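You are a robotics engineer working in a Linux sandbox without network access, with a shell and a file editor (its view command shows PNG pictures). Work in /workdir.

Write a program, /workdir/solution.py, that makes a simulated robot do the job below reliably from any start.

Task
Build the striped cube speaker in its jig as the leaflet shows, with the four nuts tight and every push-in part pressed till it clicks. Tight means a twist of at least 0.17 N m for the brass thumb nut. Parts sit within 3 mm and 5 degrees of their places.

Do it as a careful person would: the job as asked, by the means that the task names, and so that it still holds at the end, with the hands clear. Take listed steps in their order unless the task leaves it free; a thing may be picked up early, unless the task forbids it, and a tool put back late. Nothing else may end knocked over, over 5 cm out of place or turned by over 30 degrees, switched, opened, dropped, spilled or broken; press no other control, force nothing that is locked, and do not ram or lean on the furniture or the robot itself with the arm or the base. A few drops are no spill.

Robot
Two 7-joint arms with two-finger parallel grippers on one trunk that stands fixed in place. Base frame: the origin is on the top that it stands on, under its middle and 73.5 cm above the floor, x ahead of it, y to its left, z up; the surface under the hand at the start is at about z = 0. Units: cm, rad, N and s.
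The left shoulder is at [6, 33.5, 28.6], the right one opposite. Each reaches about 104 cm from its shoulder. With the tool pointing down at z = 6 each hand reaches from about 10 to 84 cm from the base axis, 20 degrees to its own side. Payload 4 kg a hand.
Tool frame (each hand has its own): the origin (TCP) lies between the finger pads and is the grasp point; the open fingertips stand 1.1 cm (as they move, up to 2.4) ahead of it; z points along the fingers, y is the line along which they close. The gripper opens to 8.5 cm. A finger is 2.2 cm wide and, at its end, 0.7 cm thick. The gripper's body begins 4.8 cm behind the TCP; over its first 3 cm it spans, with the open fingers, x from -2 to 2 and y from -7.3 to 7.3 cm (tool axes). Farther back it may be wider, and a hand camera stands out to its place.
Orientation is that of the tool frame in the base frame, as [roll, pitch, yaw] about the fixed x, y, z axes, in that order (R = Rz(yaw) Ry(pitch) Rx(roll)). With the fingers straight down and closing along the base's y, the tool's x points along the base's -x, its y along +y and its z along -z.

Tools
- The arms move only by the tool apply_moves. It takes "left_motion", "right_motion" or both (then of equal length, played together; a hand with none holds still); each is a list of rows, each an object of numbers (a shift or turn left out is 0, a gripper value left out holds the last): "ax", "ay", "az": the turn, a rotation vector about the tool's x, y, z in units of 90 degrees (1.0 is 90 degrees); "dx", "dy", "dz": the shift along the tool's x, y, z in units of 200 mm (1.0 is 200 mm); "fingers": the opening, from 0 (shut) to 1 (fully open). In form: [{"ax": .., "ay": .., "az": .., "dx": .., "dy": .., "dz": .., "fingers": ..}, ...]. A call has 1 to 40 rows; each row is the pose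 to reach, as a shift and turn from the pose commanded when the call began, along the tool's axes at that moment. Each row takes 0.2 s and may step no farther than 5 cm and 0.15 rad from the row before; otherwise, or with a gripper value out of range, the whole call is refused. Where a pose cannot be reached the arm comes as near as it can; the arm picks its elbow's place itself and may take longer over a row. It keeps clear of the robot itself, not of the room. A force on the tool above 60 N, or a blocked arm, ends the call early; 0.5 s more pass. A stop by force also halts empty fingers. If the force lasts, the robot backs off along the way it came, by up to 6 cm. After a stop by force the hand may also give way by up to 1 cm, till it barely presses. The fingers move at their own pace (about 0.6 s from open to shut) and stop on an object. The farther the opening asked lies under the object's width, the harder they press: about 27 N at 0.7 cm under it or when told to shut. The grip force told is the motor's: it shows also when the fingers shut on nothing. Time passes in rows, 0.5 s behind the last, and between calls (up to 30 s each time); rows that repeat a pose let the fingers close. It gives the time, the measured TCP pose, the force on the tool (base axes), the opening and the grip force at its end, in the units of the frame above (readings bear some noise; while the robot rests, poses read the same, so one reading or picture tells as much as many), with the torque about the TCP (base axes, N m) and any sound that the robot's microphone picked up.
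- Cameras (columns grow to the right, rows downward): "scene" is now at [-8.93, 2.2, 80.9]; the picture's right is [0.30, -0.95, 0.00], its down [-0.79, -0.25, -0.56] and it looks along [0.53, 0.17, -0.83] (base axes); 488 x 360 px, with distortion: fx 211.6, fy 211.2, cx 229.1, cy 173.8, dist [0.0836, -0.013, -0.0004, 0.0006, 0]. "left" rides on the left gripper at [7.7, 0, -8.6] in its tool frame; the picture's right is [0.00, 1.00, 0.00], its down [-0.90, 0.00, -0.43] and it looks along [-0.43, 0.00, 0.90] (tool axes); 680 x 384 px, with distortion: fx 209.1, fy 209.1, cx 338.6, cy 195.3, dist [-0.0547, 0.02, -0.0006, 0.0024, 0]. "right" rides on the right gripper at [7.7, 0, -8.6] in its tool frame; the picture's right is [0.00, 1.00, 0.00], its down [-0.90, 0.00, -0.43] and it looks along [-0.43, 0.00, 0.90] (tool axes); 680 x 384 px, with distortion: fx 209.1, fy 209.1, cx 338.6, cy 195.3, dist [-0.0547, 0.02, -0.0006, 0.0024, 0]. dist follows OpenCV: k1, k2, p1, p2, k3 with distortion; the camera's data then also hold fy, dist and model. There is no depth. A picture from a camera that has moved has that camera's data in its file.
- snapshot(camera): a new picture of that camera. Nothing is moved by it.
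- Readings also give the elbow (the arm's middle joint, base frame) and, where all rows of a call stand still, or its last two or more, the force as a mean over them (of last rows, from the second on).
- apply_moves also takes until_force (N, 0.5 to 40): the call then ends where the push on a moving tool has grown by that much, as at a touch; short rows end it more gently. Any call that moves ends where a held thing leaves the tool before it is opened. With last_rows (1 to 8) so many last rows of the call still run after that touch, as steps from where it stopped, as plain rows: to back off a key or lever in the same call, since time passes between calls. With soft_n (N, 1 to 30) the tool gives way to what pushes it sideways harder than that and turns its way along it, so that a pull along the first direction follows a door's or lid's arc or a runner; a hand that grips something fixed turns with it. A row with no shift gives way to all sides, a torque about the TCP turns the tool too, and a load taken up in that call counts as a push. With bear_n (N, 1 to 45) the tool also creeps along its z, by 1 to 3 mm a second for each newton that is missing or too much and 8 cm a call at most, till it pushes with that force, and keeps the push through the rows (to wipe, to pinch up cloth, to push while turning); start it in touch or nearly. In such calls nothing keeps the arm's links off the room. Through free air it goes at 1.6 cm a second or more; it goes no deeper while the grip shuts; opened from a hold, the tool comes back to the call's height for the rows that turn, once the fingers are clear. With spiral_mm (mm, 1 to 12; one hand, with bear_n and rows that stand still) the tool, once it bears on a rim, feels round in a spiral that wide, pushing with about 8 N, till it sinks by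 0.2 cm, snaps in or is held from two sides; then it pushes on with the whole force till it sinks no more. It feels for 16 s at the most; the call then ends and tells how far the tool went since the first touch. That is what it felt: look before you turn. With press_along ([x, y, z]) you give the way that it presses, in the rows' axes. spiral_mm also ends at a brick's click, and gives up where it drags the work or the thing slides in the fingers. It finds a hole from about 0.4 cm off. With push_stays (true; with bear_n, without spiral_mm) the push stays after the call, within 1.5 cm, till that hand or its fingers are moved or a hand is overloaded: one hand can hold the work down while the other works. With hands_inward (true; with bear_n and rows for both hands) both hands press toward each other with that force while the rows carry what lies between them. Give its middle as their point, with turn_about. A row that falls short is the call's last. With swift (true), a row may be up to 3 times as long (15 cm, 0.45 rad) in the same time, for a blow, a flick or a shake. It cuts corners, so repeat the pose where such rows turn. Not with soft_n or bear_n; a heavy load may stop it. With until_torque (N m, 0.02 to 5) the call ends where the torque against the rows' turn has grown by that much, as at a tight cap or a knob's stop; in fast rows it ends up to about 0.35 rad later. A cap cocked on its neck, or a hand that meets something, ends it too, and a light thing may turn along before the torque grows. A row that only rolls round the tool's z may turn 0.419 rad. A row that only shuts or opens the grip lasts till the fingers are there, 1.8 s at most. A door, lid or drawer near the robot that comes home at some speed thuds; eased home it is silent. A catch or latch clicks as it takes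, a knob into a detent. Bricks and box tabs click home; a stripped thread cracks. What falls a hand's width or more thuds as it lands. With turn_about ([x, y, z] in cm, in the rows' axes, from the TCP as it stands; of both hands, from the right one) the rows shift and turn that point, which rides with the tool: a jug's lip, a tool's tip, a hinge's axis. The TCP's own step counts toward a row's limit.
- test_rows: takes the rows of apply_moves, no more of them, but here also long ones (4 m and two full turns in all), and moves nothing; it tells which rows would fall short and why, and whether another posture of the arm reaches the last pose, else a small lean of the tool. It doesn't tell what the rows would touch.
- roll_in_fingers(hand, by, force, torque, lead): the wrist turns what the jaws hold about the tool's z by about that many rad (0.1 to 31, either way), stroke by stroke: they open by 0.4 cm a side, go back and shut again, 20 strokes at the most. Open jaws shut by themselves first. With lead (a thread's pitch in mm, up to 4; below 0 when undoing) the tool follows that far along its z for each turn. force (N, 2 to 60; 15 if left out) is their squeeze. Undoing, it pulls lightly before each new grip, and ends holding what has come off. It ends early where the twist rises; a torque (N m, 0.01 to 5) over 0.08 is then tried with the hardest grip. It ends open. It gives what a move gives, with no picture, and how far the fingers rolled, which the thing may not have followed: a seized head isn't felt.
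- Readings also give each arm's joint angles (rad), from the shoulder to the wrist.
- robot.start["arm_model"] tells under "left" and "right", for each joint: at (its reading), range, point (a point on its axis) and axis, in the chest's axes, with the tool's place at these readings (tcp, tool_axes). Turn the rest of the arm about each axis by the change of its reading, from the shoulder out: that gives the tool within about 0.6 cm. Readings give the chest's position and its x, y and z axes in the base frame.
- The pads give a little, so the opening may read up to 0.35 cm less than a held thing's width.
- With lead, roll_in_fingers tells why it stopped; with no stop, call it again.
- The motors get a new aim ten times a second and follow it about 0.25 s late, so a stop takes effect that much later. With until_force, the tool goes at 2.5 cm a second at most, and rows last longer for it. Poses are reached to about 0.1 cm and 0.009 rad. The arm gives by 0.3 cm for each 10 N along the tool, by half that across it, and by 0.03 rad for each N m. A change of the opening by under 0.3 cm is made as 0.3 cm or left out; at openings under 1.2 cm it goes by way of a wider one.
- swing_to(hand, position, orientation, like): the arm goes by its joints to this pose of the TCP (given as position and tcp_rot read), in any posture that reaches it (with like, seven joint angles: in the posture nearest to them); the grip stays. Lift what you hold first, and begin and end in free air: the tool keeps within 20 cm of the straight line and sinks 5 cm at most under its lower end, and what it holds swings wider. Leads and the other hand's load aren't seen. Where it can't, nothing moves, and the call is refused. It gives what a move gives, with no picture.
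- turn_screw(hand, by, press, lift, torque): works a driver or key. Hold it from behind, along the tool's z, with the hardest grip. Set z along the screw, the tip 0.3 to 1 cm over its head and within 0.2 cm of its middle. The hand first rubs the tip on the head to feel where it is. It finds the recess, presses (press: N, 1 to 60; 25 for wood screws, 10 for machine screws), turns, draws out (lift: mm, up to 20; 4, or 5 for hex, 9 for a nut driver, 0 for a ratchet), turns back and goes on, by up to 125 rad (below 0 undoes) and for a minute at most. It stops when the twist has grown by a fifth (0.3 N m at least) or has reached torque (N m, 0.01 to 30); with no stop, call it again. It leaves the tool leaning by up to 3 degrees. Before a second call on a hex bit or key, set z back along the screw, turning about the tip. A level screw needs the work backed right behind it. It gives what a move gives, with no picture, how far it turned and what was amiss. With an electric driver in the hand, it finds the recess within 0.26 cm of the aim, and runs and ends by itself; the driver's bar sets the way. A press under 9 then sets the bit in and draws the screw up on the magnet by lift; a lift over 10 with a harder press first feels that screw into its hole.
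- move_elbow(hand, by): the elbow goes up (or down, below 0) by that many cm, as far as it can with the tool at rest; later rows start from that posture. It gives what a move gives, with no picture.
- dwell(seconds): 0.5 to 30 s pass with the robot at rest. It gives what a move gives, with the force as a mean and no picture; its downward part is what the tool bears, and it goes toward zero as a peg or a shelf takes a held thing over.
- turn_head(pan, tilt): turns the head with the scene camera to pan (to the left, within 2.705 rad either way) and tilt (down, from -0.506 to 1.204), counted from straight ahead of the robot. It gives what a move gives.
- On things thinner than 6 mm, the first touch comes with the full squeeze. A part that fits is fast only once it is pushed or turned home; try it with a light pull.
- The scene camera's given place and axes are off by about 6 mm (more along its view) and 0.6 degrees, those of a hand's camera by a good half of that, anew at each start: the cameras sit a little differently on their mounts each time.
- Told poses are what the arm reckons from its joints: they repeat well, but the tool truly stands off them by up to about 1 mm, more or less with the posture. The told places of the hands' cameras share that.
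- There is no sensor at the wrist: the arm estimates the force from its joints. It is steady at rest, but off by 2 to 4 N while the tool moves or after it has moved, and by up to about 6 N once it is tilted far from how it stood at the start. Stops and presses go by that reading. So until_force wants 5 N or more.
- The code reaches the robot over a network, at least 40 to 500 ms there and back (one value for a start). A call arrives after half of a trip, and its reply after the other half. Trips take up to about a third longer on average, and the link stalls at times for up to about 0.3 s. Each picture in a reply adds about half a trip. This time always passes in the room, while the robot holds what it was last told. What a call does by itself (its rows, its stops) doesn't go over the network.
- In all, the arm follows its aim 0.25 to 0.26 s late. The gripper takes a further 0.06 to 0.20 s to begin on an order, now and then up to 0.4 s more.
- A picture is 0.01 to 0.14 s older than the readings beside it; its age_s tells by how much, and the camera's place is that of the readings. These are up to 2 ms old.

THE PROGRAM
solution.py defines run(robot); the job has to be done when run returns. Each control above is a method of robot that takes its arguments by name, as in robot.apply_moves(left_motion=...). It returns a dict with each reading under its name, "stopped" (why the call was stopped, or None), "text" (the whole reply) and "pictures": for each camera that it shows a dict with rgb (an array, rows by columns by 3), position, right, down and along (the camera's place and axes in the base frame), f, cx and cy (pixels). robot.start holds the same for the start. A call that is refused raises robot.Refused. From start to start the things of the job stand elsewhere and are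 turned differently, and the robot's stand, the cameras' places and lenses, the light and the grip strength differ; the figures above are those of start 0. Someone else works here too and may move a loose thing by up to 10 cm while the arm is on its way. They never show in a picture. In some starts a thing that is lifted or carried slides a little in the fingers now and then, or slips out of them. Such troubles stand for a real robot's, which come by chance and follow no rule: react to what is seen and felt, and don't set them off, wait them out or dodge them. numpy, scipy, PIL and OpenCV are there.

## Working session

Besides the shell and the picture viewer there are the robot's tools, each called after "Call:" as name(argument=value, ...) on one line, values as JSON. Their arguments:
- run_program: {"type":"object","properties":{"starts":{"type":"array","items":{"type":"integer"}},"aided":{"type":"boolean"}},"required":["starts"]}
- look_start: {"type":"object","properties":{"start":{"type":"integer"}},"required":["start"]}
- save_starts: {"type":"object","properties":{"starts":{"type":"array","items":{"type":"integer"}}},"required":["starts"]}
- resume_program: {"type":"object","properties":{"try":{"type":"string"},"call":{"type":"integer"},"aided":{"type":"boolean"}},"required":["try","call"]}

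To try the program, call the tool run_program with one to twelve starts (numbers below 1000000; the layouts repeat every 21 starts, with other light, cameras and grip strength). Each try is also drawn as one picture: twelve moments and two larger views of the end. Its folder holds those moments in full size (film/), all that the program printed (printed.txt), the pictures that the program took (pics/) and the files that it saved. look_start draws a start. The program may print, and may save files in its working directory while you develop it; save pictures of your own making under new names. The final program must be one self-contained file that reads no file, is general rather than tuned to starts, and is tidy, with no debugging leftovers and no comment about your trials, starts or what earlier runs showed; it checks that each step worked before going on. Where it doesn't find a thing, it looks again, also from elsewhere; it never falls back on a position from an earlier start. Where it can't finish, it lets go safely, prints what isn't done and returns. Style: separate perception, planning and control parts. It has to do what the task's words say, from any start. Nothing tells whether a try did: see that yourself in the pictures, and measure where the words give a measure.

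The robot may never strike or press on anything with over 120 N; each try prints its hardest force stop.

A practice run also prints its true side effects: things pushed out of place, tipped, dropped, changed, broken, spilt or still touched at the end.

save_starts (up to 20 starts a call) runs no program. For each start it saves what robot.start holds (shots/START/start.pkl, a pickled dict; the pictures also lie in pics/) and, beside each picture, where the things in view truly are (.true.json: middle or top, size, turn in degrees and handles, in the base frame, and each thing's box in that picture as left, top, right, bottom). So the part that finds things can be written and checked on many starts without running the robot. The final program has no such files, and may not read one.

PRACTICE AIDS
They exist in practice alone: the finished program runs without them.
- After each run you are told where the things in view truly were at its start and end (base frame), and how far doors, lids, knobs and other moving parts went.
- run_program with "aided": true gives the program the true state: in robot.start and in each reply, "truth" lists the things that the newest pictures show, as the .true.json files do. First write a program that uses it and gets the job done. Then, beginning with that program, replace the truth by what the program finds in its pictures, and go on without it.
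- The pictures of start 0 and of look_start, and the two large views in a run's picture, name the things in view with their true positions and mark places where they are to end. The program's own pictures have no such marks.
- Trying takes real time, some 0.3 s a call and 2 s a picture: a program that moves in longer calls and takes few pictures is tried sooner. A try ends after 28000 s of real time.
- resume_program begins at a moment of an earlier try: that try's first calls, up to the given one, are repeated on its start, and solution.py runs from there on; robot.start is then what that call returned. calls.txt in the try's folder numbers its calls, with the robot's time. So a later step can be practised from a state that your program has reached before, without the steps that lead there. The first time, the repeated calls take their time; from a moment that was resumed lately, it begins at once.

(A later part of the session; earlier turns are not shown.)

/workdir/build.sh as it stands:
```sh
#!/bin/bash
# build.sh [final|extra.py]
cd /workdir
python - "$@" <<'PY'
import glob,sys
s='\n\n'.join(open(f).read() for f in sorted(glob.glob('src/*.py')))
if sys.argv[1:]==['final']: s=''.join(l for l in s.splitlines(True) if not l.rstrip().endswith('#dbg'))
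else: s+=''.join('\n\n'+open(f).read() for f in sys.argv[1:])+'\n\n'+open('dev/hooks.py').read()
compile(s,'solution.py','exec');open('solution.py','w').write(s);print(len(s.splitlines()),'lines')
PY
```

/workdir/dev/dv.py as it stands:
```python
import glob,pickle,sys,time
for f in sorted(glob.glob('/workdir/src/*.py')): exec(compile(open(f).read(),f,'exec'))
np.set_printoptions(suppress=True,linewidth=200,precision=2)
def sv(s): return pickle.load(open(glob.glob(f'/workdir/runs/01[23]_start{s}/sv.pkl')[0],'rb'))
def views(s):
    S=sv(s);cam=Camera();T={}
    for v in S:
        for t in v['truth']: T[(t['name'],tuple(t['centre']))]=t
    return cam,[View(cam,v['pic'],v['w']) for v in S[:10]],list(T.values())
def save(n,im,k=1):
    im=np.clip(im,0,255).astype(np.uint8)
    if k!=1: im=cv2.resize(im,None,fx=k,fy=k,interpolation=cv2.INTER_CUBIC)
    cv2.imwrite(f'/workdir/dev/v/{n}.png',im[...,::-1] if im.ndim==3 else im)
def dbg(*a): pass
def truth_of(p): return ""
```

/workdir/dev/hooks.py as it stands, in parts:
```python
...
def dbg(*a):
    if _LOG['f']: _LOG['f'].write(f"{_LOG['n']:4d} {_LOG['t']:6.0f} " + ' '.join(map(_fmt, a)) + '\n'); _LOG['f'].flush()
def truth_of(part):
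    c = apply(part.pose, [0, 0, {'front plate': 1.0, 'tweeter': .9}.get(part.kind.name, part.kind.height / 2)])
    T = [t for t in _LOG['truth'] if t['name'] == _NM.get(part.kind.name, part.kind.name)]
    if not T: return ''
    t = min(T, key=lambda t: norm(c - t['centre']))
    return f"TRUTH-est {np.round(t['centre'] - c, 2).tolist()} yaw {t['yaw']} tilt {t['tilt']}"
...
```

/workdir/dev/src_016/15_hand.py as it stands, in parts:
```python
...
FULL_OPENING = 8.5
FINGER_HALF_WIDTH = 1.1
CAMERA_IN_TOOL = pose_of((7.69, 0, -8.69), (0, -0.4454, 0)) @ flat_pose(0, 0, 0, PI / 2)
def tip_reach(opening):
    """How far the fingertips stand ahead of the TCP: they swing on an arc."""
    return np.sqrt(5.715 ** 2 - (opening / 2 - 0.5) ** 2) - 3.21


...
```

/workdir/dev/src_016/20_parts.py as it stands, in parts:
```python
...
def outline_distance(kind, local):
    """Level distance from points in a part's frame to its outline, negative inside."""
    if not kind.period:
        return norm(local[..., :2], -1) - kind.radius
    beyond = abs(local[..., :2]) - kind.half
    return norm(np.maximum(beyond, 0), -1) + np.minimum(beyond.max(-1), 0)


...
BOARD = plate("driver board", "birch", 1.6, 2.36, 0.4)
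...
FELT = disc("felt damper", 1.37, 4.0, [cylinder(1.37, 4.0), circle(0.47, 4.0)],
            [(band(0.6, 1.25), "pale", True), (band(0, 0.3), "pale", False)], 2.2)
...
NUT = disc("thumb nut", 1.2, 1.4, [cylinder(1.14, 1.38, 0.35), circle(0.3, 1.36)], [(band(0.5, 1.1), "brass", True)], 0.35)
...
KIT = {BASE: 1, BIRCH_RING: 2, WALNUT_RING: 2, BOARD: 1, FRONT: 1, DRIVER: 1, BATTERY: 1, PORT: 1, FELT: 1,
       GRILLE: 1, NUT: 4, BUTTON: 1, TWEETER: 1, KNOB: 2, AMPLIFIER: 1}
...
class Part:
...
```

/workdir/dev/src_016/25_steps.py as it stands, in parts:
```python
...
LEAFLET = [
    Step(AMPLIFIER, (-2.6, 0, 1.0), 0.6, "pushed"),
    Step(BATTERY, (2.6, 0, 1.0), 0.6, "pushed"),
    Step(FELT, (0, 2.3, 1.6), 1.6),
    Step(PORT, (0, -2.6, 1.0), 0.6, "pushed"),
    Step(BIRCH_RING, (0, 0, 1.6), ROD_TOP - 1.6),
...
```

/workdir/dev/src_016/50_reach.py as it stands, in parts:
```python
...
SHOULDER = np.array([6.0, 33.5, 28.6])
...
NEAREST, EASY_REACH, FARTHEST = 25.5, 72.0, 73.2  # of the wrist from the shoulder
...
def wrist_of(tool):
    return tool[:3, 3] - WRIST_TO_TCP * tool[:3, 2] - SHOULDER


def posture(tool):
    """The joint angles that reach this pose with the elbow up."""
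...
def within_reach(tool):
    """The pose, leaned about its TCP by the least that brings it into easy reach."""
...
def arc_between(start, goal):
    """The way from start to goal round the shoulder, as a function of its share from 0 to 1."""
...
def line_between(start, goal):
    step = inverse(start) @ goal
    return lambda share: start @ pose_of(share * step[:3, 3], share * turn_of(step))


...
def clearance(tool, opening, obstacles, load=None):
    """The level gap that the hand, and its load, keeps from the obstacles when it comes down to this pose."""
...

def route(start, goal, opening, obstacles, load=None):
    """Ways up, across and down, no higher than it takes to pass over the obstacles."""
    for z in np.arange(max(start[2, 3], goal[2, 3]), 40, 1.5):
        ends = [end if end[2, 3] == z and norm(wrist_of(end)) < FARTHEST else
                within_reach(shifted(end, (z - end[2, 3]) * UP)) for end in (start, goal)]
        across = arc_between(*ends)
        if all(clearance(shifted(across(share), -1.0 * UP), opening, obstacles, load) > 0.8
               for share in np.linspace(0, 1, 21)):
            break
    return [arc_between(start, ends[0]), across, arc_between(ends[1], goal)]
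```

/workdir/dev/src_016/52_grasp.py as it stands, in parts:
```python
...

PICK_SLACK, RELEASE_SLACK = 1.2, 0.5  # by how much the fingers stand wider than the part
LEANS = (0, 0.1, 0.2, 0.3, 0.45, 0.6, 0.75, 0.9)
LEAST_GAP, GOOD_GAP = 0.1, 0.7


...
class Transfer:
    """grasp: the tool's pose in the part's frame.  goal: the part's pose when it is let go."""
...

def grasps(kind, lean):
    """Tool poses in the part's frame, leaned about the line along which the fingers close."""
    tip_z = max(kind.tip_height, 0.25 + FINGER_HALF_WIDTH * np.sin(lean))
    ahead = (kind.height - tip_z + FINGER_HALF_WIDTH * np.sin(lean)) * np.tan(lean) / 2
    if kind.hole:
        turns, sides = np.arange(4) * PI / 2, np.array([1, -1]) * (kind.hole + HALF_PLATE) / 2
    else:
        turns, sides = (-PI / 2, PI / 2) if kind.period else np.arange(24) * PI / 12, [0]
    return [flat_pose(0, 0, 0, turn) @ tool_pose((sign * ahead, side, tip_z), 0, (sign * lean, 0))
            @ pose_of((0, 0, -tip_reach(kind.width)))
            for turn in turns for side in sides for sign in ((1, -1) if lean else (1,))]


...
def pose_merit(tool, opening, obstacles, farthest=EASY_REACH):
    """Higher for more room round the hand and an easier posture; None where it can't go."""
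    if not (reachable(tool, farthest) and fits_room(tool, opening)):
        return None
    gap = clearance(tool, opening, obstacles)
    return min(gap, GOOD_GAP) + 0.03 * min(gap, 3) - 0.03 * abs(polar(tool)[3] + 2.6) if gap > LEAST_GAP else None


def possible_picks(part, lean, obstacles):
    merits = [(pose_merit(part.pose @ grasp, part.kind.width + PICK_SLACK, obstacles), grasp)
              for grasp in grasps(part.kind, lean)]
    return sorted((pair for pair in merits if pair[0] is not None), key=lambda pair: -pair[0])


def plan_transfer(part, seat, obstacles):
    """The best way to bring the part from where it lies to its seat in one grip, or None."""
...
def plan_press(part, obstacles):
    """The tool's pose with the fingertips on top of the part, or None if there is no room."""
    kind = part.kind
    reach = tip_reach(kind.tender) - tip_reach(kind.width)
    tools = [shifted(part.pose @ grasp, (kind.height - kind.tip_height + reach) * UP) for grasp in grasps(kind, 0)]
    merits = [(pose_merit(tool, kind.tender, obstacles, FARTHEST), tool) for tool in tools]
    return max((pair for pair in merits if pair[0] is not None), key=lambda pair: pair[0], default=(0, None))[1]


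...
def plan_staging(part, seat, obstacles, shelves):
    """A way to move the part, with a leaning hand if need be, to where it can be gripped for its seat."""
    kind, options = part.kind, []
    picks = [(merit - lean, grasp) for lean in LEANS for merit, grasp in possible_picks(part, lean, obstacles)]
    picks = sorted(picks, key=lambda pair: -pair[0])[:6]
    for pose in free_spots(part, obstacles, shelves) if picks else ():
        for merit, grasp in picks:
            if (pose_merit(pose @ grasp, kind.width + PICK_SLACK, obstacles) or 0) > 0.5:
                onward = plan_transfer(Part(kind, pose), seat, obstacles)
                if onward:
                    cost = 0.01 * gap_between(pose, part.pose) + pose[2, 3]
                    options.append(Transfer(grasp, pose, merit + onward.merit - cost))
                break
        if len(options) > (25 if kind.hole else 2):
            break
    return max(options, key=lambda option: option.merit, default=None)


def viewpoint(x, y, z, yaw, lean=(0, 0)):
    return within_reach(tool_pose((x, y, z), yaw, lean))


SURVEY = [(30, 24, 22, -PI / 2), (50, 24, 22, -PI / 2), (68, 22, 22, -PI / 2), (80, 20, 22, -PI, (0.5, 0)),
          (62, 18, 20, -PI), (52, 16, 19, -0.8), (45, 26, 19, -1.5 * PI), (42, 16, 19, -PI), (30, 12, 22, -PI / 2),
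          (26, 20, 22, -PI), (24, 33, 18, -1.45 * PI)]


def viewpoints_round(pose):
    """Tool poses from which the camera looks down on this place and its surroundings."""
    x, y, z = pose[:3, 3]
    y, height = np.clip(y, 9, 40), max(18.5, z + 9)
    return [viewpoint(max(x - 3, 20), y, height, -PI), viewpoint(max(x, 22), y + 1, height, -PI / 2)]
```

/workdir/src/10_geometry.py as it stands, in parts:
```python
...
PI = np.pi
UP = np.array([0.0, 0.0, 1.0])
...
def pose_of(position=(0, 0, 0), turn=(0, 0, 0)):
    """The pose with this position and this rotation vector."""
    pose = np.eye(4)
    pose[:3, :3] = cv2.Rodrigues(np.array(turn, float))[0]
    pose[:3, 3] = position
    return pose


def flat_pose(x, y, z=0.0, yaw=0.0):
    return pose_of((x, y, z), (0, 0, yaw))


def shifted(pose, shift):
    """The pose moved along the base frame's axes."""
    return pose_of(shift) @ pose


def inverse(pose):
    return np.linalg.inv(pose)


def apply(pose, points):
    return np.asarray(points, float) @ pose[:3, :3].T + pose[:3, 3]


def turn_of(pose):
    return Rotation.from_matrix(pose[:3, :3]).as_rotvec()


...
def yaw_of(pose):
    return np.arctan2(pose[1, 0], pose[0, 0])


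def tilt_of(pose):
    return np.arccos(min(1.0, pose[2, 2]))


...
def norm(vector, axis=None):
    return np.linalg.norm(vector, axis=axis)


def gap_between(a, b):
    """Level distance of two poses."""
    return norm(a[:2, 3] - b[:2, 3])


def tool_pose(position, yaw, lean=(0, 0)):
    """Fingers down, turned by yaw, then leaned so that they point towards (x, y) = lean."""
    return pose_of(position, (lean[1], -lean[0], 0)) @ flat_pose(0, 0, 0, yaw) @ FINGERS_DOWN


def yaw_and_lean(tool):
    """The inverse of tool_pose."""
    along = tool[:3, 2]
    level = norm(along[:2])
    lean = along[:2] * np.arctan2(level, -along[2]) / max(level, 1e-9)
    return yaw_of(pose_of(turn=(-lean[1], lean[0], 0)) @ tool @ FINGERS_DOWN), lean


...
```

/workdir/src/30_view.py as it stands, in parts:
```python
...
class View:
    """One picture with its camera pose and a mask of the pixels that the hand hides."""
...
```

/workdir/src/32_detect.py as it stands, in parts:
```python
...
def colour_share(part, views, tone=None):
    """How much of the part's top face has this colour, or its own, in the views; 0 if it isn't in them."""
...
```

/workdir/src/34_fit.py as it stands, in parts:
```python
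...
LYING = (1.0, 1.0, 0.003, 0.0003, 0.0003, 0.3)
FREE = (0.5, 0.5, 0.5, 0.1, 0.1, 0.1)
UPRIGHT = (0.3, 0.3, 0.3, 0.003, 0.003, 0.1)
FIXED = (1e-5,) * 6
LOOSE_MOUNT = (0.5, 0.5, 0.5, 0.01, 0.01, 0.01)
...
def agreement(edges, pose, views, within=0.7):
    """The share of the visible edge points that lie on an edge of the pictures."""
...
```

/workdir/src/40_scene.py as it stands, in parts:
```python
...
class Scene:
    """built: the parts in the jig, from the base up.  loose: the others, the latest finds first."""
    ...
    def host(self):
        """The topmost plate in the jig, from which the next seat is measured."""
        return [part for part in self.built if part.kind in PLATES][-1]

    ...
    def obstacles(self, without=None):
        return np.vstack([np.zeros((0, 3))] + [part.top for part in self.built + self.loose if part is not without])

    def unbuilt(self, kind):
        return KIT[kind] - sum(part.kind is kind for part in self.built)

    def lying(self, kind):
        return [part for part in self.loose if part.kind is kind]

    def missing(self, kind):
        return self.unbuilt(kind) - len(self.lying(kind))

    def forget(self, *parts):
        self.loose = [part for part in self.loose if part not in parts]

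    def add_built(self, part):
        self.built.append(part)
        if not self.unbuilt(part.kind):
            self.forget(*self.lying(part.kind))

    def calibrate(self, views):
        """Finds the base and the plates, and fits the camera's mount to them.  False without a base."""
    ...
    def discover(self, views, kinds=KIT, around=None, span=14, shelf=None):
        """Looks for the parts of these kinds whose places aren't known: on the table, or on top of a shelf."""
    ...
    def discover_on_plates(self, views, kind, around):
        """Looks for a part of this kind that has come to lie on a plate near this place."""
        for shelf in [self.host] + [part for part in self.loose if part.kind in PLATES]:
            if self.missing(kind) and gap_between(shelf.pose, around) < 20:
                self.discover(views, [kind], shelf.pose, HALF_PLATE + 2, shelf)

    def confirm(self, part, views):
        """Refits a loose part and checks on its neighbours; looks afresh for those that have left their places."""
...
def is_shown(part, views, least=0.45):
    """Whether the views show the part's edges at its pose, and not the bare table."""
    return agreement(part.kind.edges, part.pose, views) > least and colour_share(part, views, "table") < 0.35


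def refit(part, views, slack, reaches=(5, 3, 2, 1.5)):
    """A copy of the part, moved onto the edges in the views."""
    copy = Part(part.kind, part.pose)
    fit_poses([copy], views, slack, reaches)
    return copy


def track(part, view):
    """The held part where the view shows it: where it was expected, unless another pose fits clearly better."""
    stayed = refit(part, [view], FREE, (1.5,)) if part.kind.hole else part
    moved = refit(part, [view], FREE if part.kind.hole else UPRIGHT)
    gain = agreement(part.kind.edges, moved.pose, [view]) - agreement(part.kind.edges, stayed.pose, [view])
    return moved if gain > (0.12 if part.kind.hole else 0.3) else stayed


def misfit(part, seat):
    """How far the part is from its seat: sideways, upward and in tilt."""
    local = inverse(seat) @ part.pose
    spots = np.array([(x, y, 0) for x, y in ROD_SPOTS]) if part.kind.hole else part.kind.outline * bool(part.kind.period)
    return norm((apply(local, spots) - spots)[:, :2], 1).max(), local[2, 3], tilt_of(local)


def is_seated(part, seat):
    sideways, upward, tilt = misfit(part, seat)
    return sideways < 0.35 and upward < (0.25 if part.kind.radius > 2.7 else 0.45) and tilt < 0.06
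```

```bash
cd /workdir; python - <<'E'
def sub(f,a,b,n=1):
    s=open('src/'+f).read();assert s.count(a)>=1,(f,a);open('src/'+f,'w').write(s.replace(a,b) if n==0 else s.replace(a,b,n))
sub('34_fit.py','FIXED = (1e-5,) * 6','SLIDING = (0.01, 0.01, 0.4, 0.003, 0.003, 0.01)\nFIXED = (1e-5,) * 6')
sub('40_scene.py','FREE if part.kind.hole else UPRIGHT)\n    gain','FREE if part.kind.hole else SLIDING)\n    gain')
sub('40_scene.py','(0.12 if part.kind.hole else 0.3)','(0.12 if part.kind.hole else 0.2)')
s=open('src/50_reach.py').read()
s=s[:s.index('def route(')]+'''def route(start, goal, opening, obstacles, load=None):
    """Ways up, across and down, no higher than it takes to pass over the obstacles.
    A load is carried low for as long as it can be."""
    def crossing(z):
        """The level way at this height, and the share of it that is clear."""
        ends = [end if end[2, 3] == z and norm(wrist_of(end)) < FARTHEST else
                within_reach(shifted(end, (z - end[2, 3]) * UP)) for end in (start, goal)]
        way, shares = arc_between(*ends), np.linspace(0, 1, 26)
        blocked = (index for index, share in enumerate(shares)
                   if clearance(shifted(way(share), -1.0 * UP), opening, obstacles, load) < 0.8)
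        return way, shares[max(next(blocked, len(shares)) - 1, 0)]

    for top in np.arange(max(start[2, 3], goal[2, 3]), 40, 1.5):
        high, clear = crossing(top)
        if clear == 1:
            break
    stations, best_saving = [high(0)], 1.5
    for z in np.arange(start[2, 3] + 1, top - 3, 1.5) if load is not None else ():
        low, clear = crossing(z)
        share = clear - 1.5 / max(gap_between(start, goal), 1)
        if share * (top - z) > best_saving:
            stations, best_saving = [low(0), low(share), high(share)], share * (top - z)
    stations = [start, *stations, high(1), goal]
    return [arc_between(*pair) for pair in zip(stations, stations[1:])]
'''
open('src/50_reach.py','w').write(s)

sub('52_grasp.py','PICK_SLACK, RELEASE_SLACK = 1.2, 0.5','PICK_SLACK, RELEASE_SLACK = 1.0, 0.5')
sub('52_grasp.py','''def grasps(kind, lean):
    """Tool poses in the part's frame, leaned about the line along which the fingers close."""
    tip_z = max(kind.tip_height, 0.25 + FINGER_HALF_WIDTH * np.sin(lean))
''','''def grasps(kind, lean, tip_height):
    """Tool poses in the part's frame, leaned about the line along which the fingers close."""
    tip_z = max(tip_height, 0.25 + FINGER_HALF_WIDTH * np.sin(lean))
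''')
sub('52_grasp.py','''    merits = [(pose_merit(part.pose @ grasp, part.kind.width + PICK_SLACK, obstacles), grasp)
              for grasp in grasps(part.kind, lean)]
    return sorted((pair for pair in merits if pair[0] is not None), key=lambda pair: -pair[0])
''','''    """Pairs of merit and grasp; a shallow grip, which needs less room, counts for less."""
    kind, picks = part.kind, []
    for tip_height, cost in [(kind.tip_height, 0), (kind.height - SHALLOW, 1)][:1 if kind.hole or lean else 2]:
        for grasp in grasps(kind, lean, tip_height):
            merit = pose_merit(part.pose @ grasp, kind.width + PICK_SLACK, obstacles)
            if merit is not None:
                picks.append((merit - cost, grasp))
    return picks
''')
sub('52_grasp.py','LEAST_GAP, GOOD_GAP = 0.1, 0.7','LEAST_GAP, GOOD_GAP = 0.1, 0.7\nSHALLOW = 0.55  # the slim ends of the fingers are this long')
sub('52_grasp.py','''    reach = tip_reach(kind.tender) - tip_reach(kind.width)
    tools = [shifted(part.pose @ grasp, (kind.height - kind.tip_height + reach) * UP) for grasp in grasps(kind, 0)]
''','''    tip_height = kind.height + tip_reach(kind.tender) - tip_reach(kind.width)
    tools = [part.pose @ grasp for grasp in grasps(kind, 0, tip_height)]
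''')
sub('52_grasp.py','''    """A way to move the part, with a leaning hand if need be, to where it can be gripped for its seat."""
''','''    """A way to move the part, with a leaning hand if need be, to where it can be gripped for its seat;
    without a seat, just to an open place."""
''')
sub('52_grasp.py','onward = plan_transfer(Part(kind, pose), seat, obstacles)\n','onward = Transfer(grasp, pose, 0) if seat is None else plan_transfer(Part(kind, pose), seat, obstacles)\n')
sub('52_grasp.py','''def viewpoints_round(pose):
    """Tool poses from which the camera looks down on this place and its surroundings."""
    x, y, z = pose[:3, 3]
    y, height = np.clip(y, 9, 40), max(18.5, z + 9)
    return [viewpoint(max(x - 3, 20), y, height, -PI), viewpoint(max(x, 22), y + 1, height, -PI / 2)]
''','''SURVEY_SHIFTS = [(0, 0, 0), (4, 3, -2), (-3, 1, -3)]


def survey_viewpoints(number):
    """Tool poses from which the camera takes in the whole bench; other ones for each survey in turn."""
    shift = SURVEY_SHIFTS[number % len(SURVEY_SHIFTS)]
    return [viewpoint(*np.add(place[:3], shift), *place[3:]) for place in SURVEY]


def viewpoints_round(pose, aside=0.0):
    """Tool poses from which the camera looks down on this place and its surroundings."""
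    x, y, z = pose[:3, 3]
    y, height = np.clip(y, 9, 37) + aside, max(18.5, z + 9)
    return [viewpoint(max(x - 3 - aside, 20), y, height, -PI), viewpoint(max(x - aside, 22), y + 1, height, -PI / 2)]
''')
sub('52_grasp.py','(24, 33, 18, -1.45 * PI)]\n\n\nSURVEY_SHIFTS','(24, 33, 18, -1.45 * PI)]\nSURVEY_SHIFTS')
E
cat > src/60_arm.py <<'E'
# ======================================================================================
# Control: the arm's moves.
# ======================================================================================

ROW_SHIFT, ROW_TURN, ROW_ROLL, ROWS_PER_CALL = 3.0, 0.09, 0.4, 21
SLOW = 0.9  # cm a row, close to things
TOUCH = 6.0  # N


class Setback(Exception):
    """A step didn't go as planned, and is to be taken up afresh."""


def sample_way(way, row_shift=ROW_SHIFT):
    """Poses along a way, one for each row, that start and end gently."""
    marks = [way(share) for share in np.linspace(0, 1, 13)]
    steps = [inverse(before) @ after for before, after in zip(marks, marks[1:])]
    rows = 12 * max(max(norm(step[:3, 3]) / row_shift, norm(turn_of(step)) / ROW_TURN) for step in steps)
    if rows < 0.003:
        return []
    shares = np.linspace(0, 1, int(np.ceil(rows)) + 1)[1:]
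    return [way(share * share * (3 - 2 * share)) for share in shares]


def row_for(step, opening):
    """The row of apply_moves for a move given in the tool's frame."""
    values = np.round([*step[:3, 3] / 20, *turn_of(step) / (PI / 2)], 6)
    row = dict(zip(("dx", "dy", "dz", "ax", "ay", "az"), values.tolist()))
    if opening is not None:
        row["fingers"] = float(np.clip(opening / FULL_OPENING, 0, 1))
    return row


class Arm:
    """One arm, its latest readings and all sounds heard in its calls."""

    def __init__(self, robot, side):
        self.robot, self.side, self.reply = robot, side, robot.start
        self.sounds = []

    def reading(self, name):
        return self.reply[f"{self.side}_{name}"]

    @property
    def pose(self):
        return pose_of(self.reading("position"), Rotation.from_euler("xyz", self.reading("tcp_rot")).as_rotvec())

    @property
    def opening(self):
        return self.reading("opening")

    @property
    def squeezing(self):
        return self.reading("grasp_force") > 1.5

    def grips(self, kind):
        return self.squeezing and -0.8 < self.opening - kind.width < 0.45

    def heard(self, words, since):
        return any(word in sound for sound in self.sounds[since:] for word in words)

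    def call(self, control, **arguments):
        """Calls one of the robot's controls, and tells why it was stopped, if it was."""
        try:
            self.reply = getattr(self.robot, control)(**arguments)
        except self.robot.Refused as refusal:
            raise Setback(f"the robot refused a move: {refusal}") from refusal
        self.sounds.append(str(self.reply.get("heard") or ""))
        return self.reply["stopped"]

    def play(self, poses, opening=None, **options):
        """Moves through the poses; tells why it stopped short, if it did."""
        start = self.pose
        for first in range(0, len(poses), ROWS_PER_CALL):
            batch = poses[first:first + ROWS_PER_CALL]
            rows = [row_for(inverse(start) @ pose, opening) for pose in batch]
            stopped = self.call("apply_moves", **{f"{self.side}_motion": rows}, **options)
            if stopped:
                return stopped
            start = batch[-1]
        return None

    def follow(self, ways, opening=None, row_shift=ROW_SHIFT):
        """A move through free space, made good if it ends short of its goal."""
        goal = ways[-1](1.0)
        for _ in range(3):
            poses = [pose for way in ways for pose in sample_way(way, row_shift)]
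            stopped = self.play(poses + [goal], opening)
            miss = norm((goal - self.pose)[:3, 3])
            if stopped or miss > 3:
                break
            if miss < 0.5:
                return
            ways = [line_between(self.pose, goal)]
        raise Setback(f"a move ended {miss:.1f} cm short; {stopped or 'out of reach'}")

    def move_straight(self, goal, opening=None, row_shift=ROW_SHIFT):
        self.follow([line_between(self.pose, goal)], opening, row_shift)

    def rise(self, height, row_shift=SLOW):
        self.move_straight(shifted(self.pose, height * UP), None, row_shift)

    def draw_back(self, length):
        """Draws the empty fingers back along their own axis, as far as the arm reaches."""
        way = line_between(self.pose, self.pose @ pose_of((0, 0, -length)))
        for _ in range(2):
            if not self.play(sample_way(line_between(self.pose, way(1.0)), SLOW) + [way(1.0)]):
                break

    def feel(self, goal, row_shift=0.45):
        """Moves straight and slowly towards the goal; True if it touched something on the way."""
        way = line_between(self.pose, goal)
        count = int(np.ceil(norm((goal - self.pose)[:3, 3]) / row_shift + 1e-6))
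        return bool(self.play([way(share) for share in np.linspace(0, 1, count + 1)[1:]], until_force=TOUCH))

    def set_fingers(self, opening):
        self.play([self.pose], opening)

    def bear_down(self, force, poses=None, **options):
        """Pushes straight down with this force, standing still or through the poses."""
        down = -self.pose[2, :3]
        return self.play(poses or [self.pose] * 6, bear_n=force, press_along=down.tolist(), **options)

    def roll(self, angle, opening, **options):
        """Sets the fingers, then turns about the tool's axis; tells why it stopped short, if it did."""
        turns = np.linspace(0, angle, int(np.ceil(abs(angle) / ROW_ROLL)) + 1)
        rows = [row_for(flat_pose(0, 0, 0, turn), opening) for turn in (*turns, angle)]
        return self.call("apply_moves", **{f"{self.side}_motion": rows}, **options)

    def swing(self, goal, like):
        orientation = Rotation.from_matrix(goal[:3, :3]).as_euler("xyz")
        self.call("swing_to", hand=self.side, position=goal[:3, 3].tolist(), orientation=orientation.tolist(),
                  like=[float(angle) for angle in like])

    def straighten_posture(self):
        """The elbow drifts sideways over many moves; in free air this brings it back up."""
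        if abs(self.reading("joint angles")[2]) > 0.6:
            self.swing(self.pose, posture(self.pose))
E
cat > src/70_hand.py <<'E'
# ======================================================================================
# Control: looking, taking, putting, pressing and turning, each checked by sight and touch.
# ======================================================================================

LOOK_BACK = 6.5  # how far the hand stands back from a grasp to look at the part
FELT_GRIP = 2.2  # an opening that holds the soft damper without crushing it
CLICKS, POPS = ("snap", "click"), ("pop",)
STROKE_YAW, STROKE, TEST_STROKE = -1.3, 2.7, 1.2
TIGHT = 0.2  # N m


class Handler:
    """The left arm at work on the scene.  held: the part in the fingers; grasp: the tool's pose in its frame."""

    def __init__(self, robot, scene):
        self.robot, self.scene = robot, scene
        self.arm = Arm(robot, "left")
        self.held = self.grasp = None
        self.surveys = 0

    def look(self):
        picture = self.robot.snapshot(camera="left")["pictures"]["left"]
        return View(self.scene.camera, picture, self.arm.pose, self.arm.opening)

    def travel(self, goal, opening=None):
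        load = None
        if self.held:
            outline = self.held.kind.outline[::3]
            load = apply(inverse(self.grasp), np.vstack([outline, outline + self.held.kind.height * UP]))
        widest = max(self.arm.opening, opening or 0)
        self.arm.follow(route(self.arm.pose, goal, widest, self.scene.obstacles(), load), opening)
        self.check_hold()

    def look_from(self, viewpoints):
        views = []
        for tool in viewpoints:
            self.travel(tool)
            views.append(self.look())
        self.arm.straighten_posture()
        return views

    def survey(self):
        self.surveys += 1
        return self.look_from(survey_viewpoints(self.surveys - 1))

    def check_hold(self):
        if self.held and not self.arm.grips(self.held.kind):
            raise Setback("it slipped out of the fingers")

    def take(self, part, grasp):
        """Looks at the part from close by, grips it, measures how it sits in the fingers, and lifts it."""
        kind, scene = part.kind, self.scene
        self.travel(within_reach(part.pose @ grasp @ pose_of((0, 0, -LOOK_BACK))), kind.width + PICK_SLACK)
        if not scene.confirm(part, [self.look()]):
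            raise Setback("it isn't where it was")
        tool = part.pose @ grasp
        if clearance(tool, kind.width + PICK_SLACK, scene.obstacles(part)) < 0:
            raise Setback("something lies in the way of the fingers")
        self.arm.move_straight(tool @ pose_of((0, 0, -min(kind.height + 0.8, 4.5))))
        scene.forget(part)
        if self.arm.feel(tool) and norm((self.arm.pose - tool)[:3, 3]) > 0.4:
            raise Setback("the fingers met something on their way down")
        self.arm.set_fingers(FELT_GRIP if kind is FELT else 0)
        view = self.look()
        between = view.tool @ inverse(grasp)
        gripped = refit(Part(kind, flat_pose(*between[:2, 3], part.pose[2, 3], yaw_of(between))), [view], LYING)
        dbg('take', kind.name, 'off', (inverse(view.tool) @ gripped.pose - inverse(grasp))[:3, 3], 'agree', agreement(kind.edges, gripped.pose, [view]), colour_share(gripped, [view], "table"), 'w', self.arm.opening, truth_of(gripped))  #dbg
        if not (self.arm.grips(kind) and is_shown(gripped, [view], 0.35)):
            self.arm.set_fingers(max(self.arm.opening, kind.width) + PICK_SLACK)
            raise Setback("the fingers didn't close on it")
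        self.held, self.grasp = gripped, inverse(gripped.pose) @ view.tool
        self.arm.rise(1.5)
        self.check_hold()

    def measure_hold(self):
        """Where the held part is now, by a new picture."""
        view = self.look()
        expected = Part(self.held.kind, view.tool @ inverse(self.grasp))
        seen = track(expected, view)
        d = inverse(expected.pose) @ seen.pose  #dbg
        dbg('hold', 'moved', d[:3, 3], turn_of(d) * 100, 'agree', agreement(seen.kind.edges, expected.pose, [view]), agreement(seen.kind.edges, seen.pose, [view]), truth_of(seen))  #dbg
        if agreement(seen.kind.edges, seen.pose, [view]) < (0.4 if seen.kind.hole else 0.2):
            raise Setback("it doesn't sit in the fingers as it should")
        self.held, self.grasp = seen, inverse(seen.pose) @ view.tool
        return view

    def line_up(self, goal):
        """Brings the held part to this pose, by looking and correcting."""
        for _ in range(3):
            view = self.measure_hold()
            sideways, upward, tilt = misfit(self.held, goal)
            dbg('  misfit', sideways, upward, tilt)  #dbg
            if sideways < 0.07 and upward > -0.2 and tilt < 0.02:
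                return
            self.arm.move_straight(goal @ self.grasp @ inverse(view.tool) @ self.arm.pose, row_shift=SLOW)
            self.check_hold()

    @property
    def held_pose(self):
        return self.arm.pose @ inverse(self.grasp)

    def height_over(self, pose):
        return self.held_pose[2, 3] - pose[2, 3]

    def lower_to(self, pose, beyond=0.0):
        """Feels straight down till the held part is level with this pose; tells how high it stayed."""
        self.arm.feel(shifted(self.arm.pose, -(self.height_over(pose) + beyond) * UP))
        self.check_hold()
        return self.height_over(pose)

    def release(self, slack=RELEASE_SLACK):
        """Opens the fingers; gives the part as it was left."""
        part, self.held = Part(self.held.kind, self.held_pose), None
        self.arm.set_fingers(max(self.arm.opening, part.kind.width) + slack)
        return part

    def let_go(self, slack=RELEASE_SLACK):
        part = self.release(slack)
        self.arm.draw_back(min(part.kind.height + 0.6, 3))
        return part

    def put_down(self, pose):
        """Sets the held part down outside the jig."""
        self.travel(shifted(pose, 1.2 * UP) @ self.grasp)
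        self.lower_to(pose, beyond=0.15)
        part = self.let_go(PICK_SLACK)
        part.pose = flat_pose(*part.pose[:2, 3], pose[2, 3], yaw_of(part.pose))
        self.scene.loose.insert(0, part)

    def press_on(self, part, forces=(15, 25, 35, 45)):
        """Presses on top of a part, harder and harder; True once it clicks."""
        tool = plan_press(part, self.scene.obstacles(part))
        if tool is None:
            return False
        self.travel(shifted(tool, 1.3 * UP), part.kind.tender)
        since = len(self.arm.sounds)
        self.arm.feel(shifted(tool, -0.3 * UP))
        for force in forces:
            if not self.arm.heard(CLICKS, since):
                self.arm.bear_down(force)
                dbg('  press', force, self.arm.pose[2, 3] - tool[2, 3], self.arm.sounds[since:])  #dbg
        self.arm.draw_back(tool[2, 3] + 1.4 - self.arm.pose[2, 3])
        return self.arm.heard(CLICKS, since)

    def stroke(self, angle, **options):
        """Winds the open fingers back, shuts them on the nut and turns it; True if that was stopped."""
        turned = (STROKE_YAW - yaw_and_lean(self.arm.pose)[0] + 1) % (2 * PI) - 1
        self.arm.roll(-turned, NUT.width + 0.8)
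        stopped = self.arm.roll(angle, 0, **options)
        dbg('  stroke', angle, bool(stopped), truth_of(Part(NUT, shifted(self.arm.pose, -2.76 * UP))))  #dbg
        return bool(stopped)

    def tighten(self, nut, free_strokes):
        """Turns a started nut down till twice in a row it resists with the full twist; True if it did."""
        place = nut.pose[:3, 3] + (0.3 + tip_reach(NUT.width)) * UP
        if gap_between(self.arm.pose, nut.pose) > 0.5 or self.arm.pose[2, 3] > place[2] + 2:
            self.travel(tool_pose(place + 1.5 * UP, STROKE_YAW), NUT.width + 0.8)
        self.arm.feel(tool_pose(place, yaw_and_lean(self.arm.pose)[0]))
        resisted = 0
        for count in range(free_strokes + 12):
            if count >= free_strokes:
                resisted = resisted + 1 if self.stroke(TEST_STROKE, until_torque=TIGHT) else 0
            if resisted < 2:
                self.stroke(STROKE)
            if resisted == 2 or not self.arm.grips(NUT):
                break
        tight = resisted == 2 and self.arm.grips(NUT)
        self.arm.set_fingers(NUT.width + 0.8)
        self.arm.draw_back(1.6)
        return tight
E
cat > src/80_job.py <<'E'
# ======================================================================================
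# The job: the leaflet's steps, one after another.
# ======================================================================================

ATTEMPTS = 8
PARKED = tool_pose((35, -35, 42), PI / 2), (0, -0.05, 0, 1.55, 0, 1.65, -1.5)
NUDGES = [(0, 0, 0)] + [(0.14 * np.cos(angle), 0.14 * np.sin(angle), 0) for angle in np.array([0, 3, 1, 4, 2, 5]) * PI / 3]
FREE_STROKES = 13  # a started nut runs about this far before it bears on the plate


class Builder(Handler):
    """Of the step in hand it keeps: the part once it has been left in the jig (placed), where that part
    was taken from (origin) or lost (lost_at), and how many sounds had been heard before (since)."""

    def __init__(self, robot):
        super().__init__(robot, Scene())
        self.placed = self.origin = self.lost_at = None
        self.since = 0

    def prepare(self):
        """Clears the right arm away and surveys the bench."""
        other = Arm(self.robot, "right")
        other.rise(PARKED[0][2, 3] - other.pose[2, 3], ROW_SHIFT)
        other.swing(*PARKED)
        first = survey_viewpoints(0)[0]
        self.arm.swing(first, posture(first))
        views = self.survey()
        if not self.scene.calibrate(views):
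            views += self.survey()
            if not self.scene.calibrate(views):
                raise Setback("the jig wasn't found")
        self.scene.discover(views)
        if any(map(self.scene.missing, KIT)):
            dbg('second survey', [k.name for k in KIT if self.scene.missing(k)])  #dbg
            self.scene.discover(self.survey())
        dbg('survey', [k.name for k in KIT if self.scene.missing(k)], (self.scene.camera.in_tool - CAMERA_IN_TOOL)[:3, 3], [(p.kind.name, p.pose[:2, 3].round(1).tolist()) for p in self.scene.built + self.scene.loose])  #dbg

    def find(self, kind):
        """A loose part of this kind that lies well within reach; first it looks for any that is missing."""
        scene = self.scene
        if scene.missing(kind) and self.lost_at is not None:
            views = self.look_from(viewpoints_round(self.lost_at))
            scene.discover(views, [kind], self.lost_at, 20)
            if scene.missing(kind):
                views += self.survey()
                scene.discover(views)
                scene.discover_on_plates(views, kind, self.lost_at)
            dbg('searched', kind.name, scene.missing(kind), [p.pose[:3, 3].round(1).tolist() for p in scene.lying(kind)])  #dbg
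        elif not scene.lying(kind):
            scene.discover(self.survey())
        if not scene.lying(kind):
            raise Setback("it wasn't found")
        return min(scene.lying(kind), key=lambda part: max(0, abs(gap_between(part.pose, pose_of(SHOULDER)) - 48) - 18))

    def pick(self, part, grasp):
        self.origin = self.lost_at = part.pose
        self.take(part, grasp)

    def fetch(self, step):
        """Takes a part for this step in a grip that suits its seat; gives the pose in which to let go of it."""
        scene = self.scene
        for _ in range(4):
            part, seat = self.find(step.kind), scene.seat(step)
            transfer = plan_transfer(part, seat, scene.obstacles(part))
            if transfer:
                dbg('transfer', part.kind.name, part.pose[:2, 3], 'merit', transfer.merit, 'drop', transfer.goal[2, 3] - seat[2, 3], 'turn', yaw_of(transfer.goal), 'at', transfer.grasp[:3, 3])  #dbg
                self.pick(part, transfer.grasp)
                return transfer.goal
            part, staging = plan_clearing(scene, part, seat)
            if not staging:
                break
            dbg('staging', part.kind.name, part.pose[:2, 3], '->', staging.goal[:3, 3], staging.merit)  #dbg
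            self.pick(part, staging.grasp)
            self.put_down(staging.goal)
        scene.forget(*scene.lying(step.kind))
        raise Setback("no way to grip it was found")

    def insert(self, step, goal):
        """Brings the held part into its seat and leaves it there."""
        seat = self.scene.seat(step)
        if step.fixing == "screwed":
            goal = goal @ flat_pose(0, 0, 0, STROKE_YAW - yaw_and_lean(goal @ self.grasp)[0])
        hover = shifted(goal, (seat[2, 3] + step.entry + 0.4 - goal[2, 3]) * UP)
        self.travel(shifted(hover, 0.4 * UP) @ self.grasp)
        self.line_up(hover)
        gap = self.lower_to(goal, beyond=0.0 if step.kind.hole else 0.3)
        dbg('  lowered', step.kind.name, gap, self.arm.sounds[-1:])  #dbg
        if step.kind.hole:
            self.thread_on_rods(goal, hover, gap)
        elif step.fixing == "screwed":
            self.start_nut(goal, gap > step.entry - 0.08)
        else:
            self.push_in(step, goal, gap > step.entry - 0.12)

    def thread_on_rods(self, goal, hover, gap):
        for nudge in NUDGES:
            if gap < 0.4:
                self.placed = self.let_go()
                return
            self.arm.move_straight(shifted(hover, nudge) @ self.grasp, row_shift=SLOW)
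            self.line_up(shifted(hover, nudge))
            gap = self.lower_to(goal)
            dbg('  nudged', nudge, gap)  #dbg
        raise Setback("it caught on the rods")

    def start_nut(self, goal, on_rim):
        if on_rim:
            self.arm.bear_down(8, spiral_mm=2.5)
            dbg('  spiral', self.height_over(goal), self.arm.reply['stopped'])  #dbg
        start = self.held_pose
        self.arm.bear_down(6, [start @ flat_pose(0, 0, 0, -turn) @ self.grasp for turn in np.linspace(0, STROKE, 21)])
        dbg('  started', self.height_over(goal), self.arm.reply['stopped'], truth_of(Part(NUT, self.held_pose)))  #dbg
        self.placed = Part(NUT, flat_pose(*self.release(0.8).pose[:2, 3], goal[2, 3]))

    def push_in(self, step, goal, on_rim):
        force = 20 if step.fixing == "pushed" else 8
        if on_rim and not self.clicked:
            self.arm.bear_down(force, spiral_mm=3)
            dbg('  spiral', self.height_over(goal), self.arm.reply['stopped'], self.arm.sounds[-1:])  #dbg
            if self.height_over(goal) > max(step.entry - 0.1, 0.45) and not self.clicked:
                raise Setback("it didn't find its way into its seat")
        elif step.fixing == "pushed" and not self.clicked:
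            self.arm.bear_down(force)
            dbg('  bear', self.height_over(goal), self.arm.sounds[-1:])  #dbg
        self.placed = Part(self.let_go().kind, goal)

    @property
    def clicked(self):
        return self.arm.heard(CLICKS, self.since)

    def make_fast(self, step):
        """True if the placed part has clicked home or has been felt to be tight."""
        if step.fixing == "screwed":
            return self.tighten(self.placed, FREE_STROKES)
        return step.fixing == "pushed" and (self.clicked or self.press_on(self.placed))

    def inspect(self, step, aside):
        """Looks at the jig; gives the placed part as it is seen there, or None."""
        scene, kind, seat = self.scene, step.kind, self.scene.seat(step)
        views = self.look_from(viewpoints_round(scene.host.pose, aside))
        level = flat_pose(*(self.placed.pose if kind.hole else seat)[:2, 3], seat[2, 3], yaw_of(self.placed.pose))
        seen = refit(Part(kind, level), views, FREE if kind.radius > 2.7 else UPRIGHT)
        dbg('inspect', kind.name, (seen.pose - seat)[:3, 3], tilt_of(seen.pose), 'agree', agreement(kind.edges, seen.pose, views), colour_share(seen, views), truth_of(seen))  #dbg
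        if kind.hole:
            self.placed = refit(Part(kind, level), views, LYING)
            quarters = round((yaw_of(level) - yaw_of(seat)) / (PI / 2))
            for part in (self.placed, seen):
                part.pose = part.pose @ flat_pose(0, 0, 0, -quarters * PI / 2)
        else:
            scene.host.pose = refit(scene.host, views, LYING, (2, 1.5)).pose
        return seen if is_shown(seen, views, 0.4) and colour_share(seen, views) > 0.25 else None

    def attempt(self, step):
        if not self.placed:
            self.insert(step, self.fetch(step))
        fast = self.make_fast(step)
        for aside in (0, 3):
            seen = self.inspect(step, aside)
            seated = seen is not None and is_seated(seen, self.scene.seat(step))
            if fast or seated and step.fixing == "laid":
                return self.scene.add_built(self.placed)
            if seen and not aside and step.fixing == "laid":
                self.press_on(seen, [10])
        if not seen:
            self.placed, self.lost_at = None, self.scene.seat(step)
            raise Setback("it isn't seen in its place")
        if not seated and step.fixing != "screwed":
            self.placed = None
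            self.scene.loose.insert(0, seen)
            raise Setback("it doesn't sit right")
        raise Setback("it didn't click" if step.fixing == "pushed" else "it didn't get tight")

    def recover(self, step=None):
        """Leaves the hand empty and in free air."""
        if self.held and self.arm.grips(self.held.kind):
            self.arm.rise(1.5)
            return self.put_down(self.origin)
        if self.held:
            kind, self.lost_at = self.held.kind, self.release(PICK_SLACK).pose
            if step and kind is step.kind and gap_between(self.lost_at, self.scene.seat(step)) < 0.5:
                self.placed = Part(kind, flat_pose(*self.lost_at[:2, 3], self.scene.seat(step)[2, 3], yaw_of(self.lost_at)))
        elif self.arm.squeezing:
            self.arm.set_fingers(self.arm.opening + PICK_SLACK)
        self.arm.draw_back(2.5)

    def persist(self, action, step=None):
        """Tries an action again and again, putting things right in between; raises the last setback."""
        for attempt in range(ATTEMPTS):
            try:
                if attempt:
                    self.recover(step)
                return action()
            except Setback as setback:
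                dbg('SETBACK', step and step.kind.name, setback)  #dbg
                if attempt == ATTEMPTS - 1:
                    raise

    def press_sprung_parts(self, since):
        """If a pushed part was heard to spring out, presses on them in turn till one clicks home."""
        pushed = [step.kind for step in LEAFLET if step.fixing == "pushed"]
        if self.arm.heard(POPS, since):
            any(self.press_on(part, (15, 25, 32)) for part in self.scene.built[::-1] if part.kind in pushed)

    def go_round_nuts(self):
        """Each nut that is tightened eases the others, so all are tried once more."""
        for nut in self.scene.built:
            if nut.kind is NUT and not self.tighten(nut, 0):
                raise Setback("a nut didn't get tight")

    def carry_out(self, step):
        self.placed, self.origin, self.lost_at, self.since = None, None, None, len(self.arm.sounds)
        self.persist(lambda: self.attempt(step), step)
        self.persist(lambda: self.press_sprung_parts(self.since))
        if step.kind is NUT and not self.scene.unbuilt(NUT):
            self.persist(self.go_round_nuts)

    def stand_clear(self):
        if self.held or self.arm.squeezing:
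            self.recover()
        self.travel(viewpoint(40, 26, 30, -PI / 2))


def run(robot):
    builder, done = Builder(robot), 0
    try:
        builder.persist(builder.prepare)
        for step in LEAFLET:
            builder.carry_out(step)
            done += 1
    except Setback as setback:
        print(f"Stopped at the {LEAFLET[done].kind.name}: {setback}.")
        print("Not done:", ", ".join(step.kind.name for step in LEAFLET[done:]))
    try:
        builder.persist(builder.stand_clear)
    except Setback as setback:
        print(f"The hand couldn't be drawn clear: {setback}.")
E
python - <<'E'
s=open('/workdir/src/52_grasp.py').read()
a='def viewpoint(x, y, z'
s=s.replace(a,'''def plan_clearing(scene, part, seat):
    """Which part to move first, and how, when this one can't be gripped for its seat where it lies:
    the part itself, or else a neighbour that is in the way."""
    shelves = [shelf for shelf in scene.lying(BOARD) if shelf is not part]
    staging = plan_staging(part, seat, scene.obstacles(part), shelves)
    gaps = {other: outline_distance(other.kind, apply(inverse(other.pose), part.top)).min()
            for other in scene.loose if other is not part}
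    neighbours = sorted((other for other in gaps if gaps[other] < 3), key=gaps.get)
    while neighbours and not staging:
        part = neighbours.pop(0)
        staging = plan_staging(part, None, scene.obstacles(part), ())
    return part, staging


'''+a)
open('/workdir/src/52_grasp.py','w').write(s)
E
./build.sh; cat dev/t3.py | head -30
```

```text
1676 lines
from t2 import *
KN={k.name:k for k in KIT}
def loaded(s):
    cam,V,T=views(s);m,P=pickle.load(open(f'det{s}.pkl','rb'));cam.mount=m
    return cam,V,T,[Part(KN[n],p) for n,p in P]
if __name__=='__main__':
    o=[]
    for s in (0,1,3,9,12,13,16,19):
        cam,V,T,P=loaded(s);tv=TopView(V);b=tv.find(BUTTON,1,[],0.0)[0]
        a=np.array([v.sample(v.tone,v.project(apply(b.pose,[[0,0,1.7]]))[None])[0,0] for v in V if off_plumb(v,b.pose)<.8 and v.shows(v.project(apply(b.pose,[[0,0,1.7]])))[0]])
        print(s,b.pose[:2,3],round(b.score,2),a.min(0),a.max(0))
    for s in (10,14,17):
        cam,V,T,P=loaded(s);tv=TopView(V);im=ortho(tv,1.8)
        for p in P: cv2.circle(im,(int((p.pose[0,3]-4)/CELL),int((p.pose[1,3]+2)/CELL)),2,(255,0,255),-1)
        o.append(im[::-1,:400])
    save('a',np.hstack(o))
```

```bash
cd /workdir; python - <<'E'
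def sub(f,a,b,n=1):
    s=open('src/'+f).read();assert s.count(a)>=1,(f,a);open('src/'+f,'w').write(s.replace(a,b) if n==0 else s.replace(a,b,n))
sub('60_arm.py','''        way = line_between(self.pose, self.pose @ pose_of((0, 0, -length)))
        for _ in range(2):
            if not self.play(sample_way(line_between(self.pose, way(1.0)), SLOW) + [way(1.0)]):
                break
''','''        goal = self.pose @ pose_of((0, 0, -length))
        for _ in range(3):
            self.play(sample_way(line_between(self.pose, goal), SLOW) + [goal])
            if norm((goal - self.pose)[:3, 3]) < 0.5:
                break
''')
sub('80_job.py','''        self.placed = self.origin = self.lost_at = None
        self.since = 0
''','''        self.other_arm = Arm(robot, "right")
        self.placed = self.origin = self.lost_at = None
        self.since = 0
''')
sub('80_job.py','''        other = Arm(self.robot, "right")
        other.rise(PARKED[0][2, 3] - other.pose[2, 3], ROW_SHIFT)
        other.swing(*PARKED)
''','''        self.other_arm.rise(PARKED[0][2, 3] - self.other_arm.pose[2, 3], ROW_SHIFT)
        self.other_arm.swing(*PARKED)
''')
sub('80_job.py','''        if scene.missing(kind) and self.lost_at is not None:
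            views = self.look_from(viewpoints_round(self.lost_at))
            scene.discover(views, [kind], self.lost_at, 20)
''','''        if any(map(scene.missing, KIT)) and self.lost_at is not None:
            views = self.look_from(viewpoints_round(self.lost_at))
            scene.discover(views, KIT, self.lost_at, 20)
''')
sub('80_job.py','''    def attempt(self, step):
        if not self.placed:
''','''    def attempt(self, step):
        """Takes the step as far as it is still to be done, and checks it."""
        if self.placed and not self.inspect(step, 0):
            self.placed, self.lost_at = None, self.scene.seat(step)
        if not self.placed:
''')
sub('80_job.py','''        if not seen:
            self.placed, self.lost_at = None, self.scene.seat(step)
            raise''','''        if not seen:
            raise''')
s=open('dev/dv.py').read()
s=s.replace("return cam,[View(cam,v['pic'],v['w']) for v in S[:10]],list(T.values())","V=[View(cam,v['pic'],None,v['w']) for v in S[:10]]\n    for v in V: v.reading=v.tool\n    return cam,V,list(T.values())")
open('dev/dv.py','w').write(s)
E
./build.sh; cd dev; (python t1.py 0 1 2 3 4 5 6 7 8 9 > /tmp/a1 2>&1 &  python t1.py 10 11 12 13 14 15 16 17 18 19 > /tmp/a2 2>&1; wait); cat /tmp/a1 /tmp/a2 | cut -c1-170
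```

```text
1679 lines
0 True cone 0.82 batt 0.73 port 0.40 felt 0.67 gril 0.65 thum 0.76 butt 0.41 twee 0.77 knob 0.90 ampl 0.49 11
1 True cone 0.79 batt 0.76 port 0.44 felt 0.66 gril 0.71 thum 0.74 butt 0.55 twee 0.64 knob 0.96 ampl 0.50 11
2 True cone 0.84 batt 0.73 port 0.41 felt 0.59 gril 0.60 thum 0.79 butt 0.57 twee 0.56 knob 0.49 ampl 0.39 12
3 True cone 0.84 batt 0.68 port 0.37 felt 0.63 gril 0.66 thum 0.64 butt 0.57 twee 0.41 BAD knob 0.94 ampl 0.44 12
4 True cone 0.82 batt 0.74 port 0.45 felt 0.56 gril 0.66 thum 0.74 butt 0.55 twee 0.77 knob 0.92 ampl 0.51 12
5 True cone 0.83 batt 0.76 port 0.40 felt 0.76 gril 0.72 thum 0.72 butt 0.32 twee 0.61 knob 0.96 ampl 0.52 12
6 True cone 0.88 batt 0.76 port 0.45 felt 0.69 gril 0.67 thum 0.78 butt 0.64 twee 0.56 knob 0.97 ampl 0.21 12
7 True cone 0.82 batt 0.77 port 0.38 felt 0.67 gril 0.68 thum 0.76 butt 0.53 twee 0.63 knob 0.97 ampl 0.53 12
8 True cone 0.78 batt 0.73 port 0.33 felt 0.57 gril 0.64 thum 0.64 butt 0.51 twee 0.57 knob 0.61 ampl 0.39 11
9 True cone 0.64 batt 0.61 port 0.27 felt 0.46 gril 0.61 thum 0.66 butt 0.41 twee 0.63 BAD knob 0.86 ampl 0.30 12
10 True cone 0.82 batt 0.73 port 0.44 felt 0.57 gril 0.78 thum 0.55 butt 0.61 twee 0.75 knob 0.18 ampl 0.15 BAD 11
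11 True cone 0.83 batt 0.72 port 0.42 felt 0.55 gril 0.63 thum 0.66 butt 0.55 twee 0.29 knob 0.84 ampl 0.50 11
12 True cone 0.78 batt 0.74 port 0.39 felt 0.57 gril 0.59 thum 0.71 butt 0.46 twee 0.53 knob 0.89 ampl 0.51 12
13 True cone 0.75 batt 0.75 port 0.38 felt 0.71 gril 0.58 thum 0.75 butt 0.44 twee 0.60 knob 0.96 ampl 0.27 12
14 True  BAD  BAD cone 0.81 batt 0.71 port 0.41 felt 0.65 gril 0.70 thum 0.68 butt 0.53 twee 0.50 BAD knob 0.21 ampl 1.00 MISS 12
15 True cone 0.83 batt 0.74 port 0.42 felt 0.72 gril 0.67 thum 0.79 butt 0.57 twee 0.60 knob 0.91 ampl 0.35 12
16 True cone 0.75 batt 0.71 port 0.38 felt 0.75 gril 0.61 thum 0.74 butt 0.48 twee 0.68 knob 0.82 ampl 0.37 12
17 True  BAD cone 0.85 batt 0.65 port 0.46 felt 0.67 gril 0.66 thum 0.67 butt 0.56 twee 0.70 knob 0.92 ampl 0.37 12
18 True cone 0.80 batt 0.38 port 0.45 felt 0.76 gril 0.73 thum 0.72 butt 0.65 twee 0.51 knob 0.98 ampl 0.37 11
19 True cone 0.61 batt 0.70 port 0.46 felt 0.70 gril 0.55 thum 0.76 butt 0.56 twee 0.56 knob 0.89 ampl 0.27 12
```

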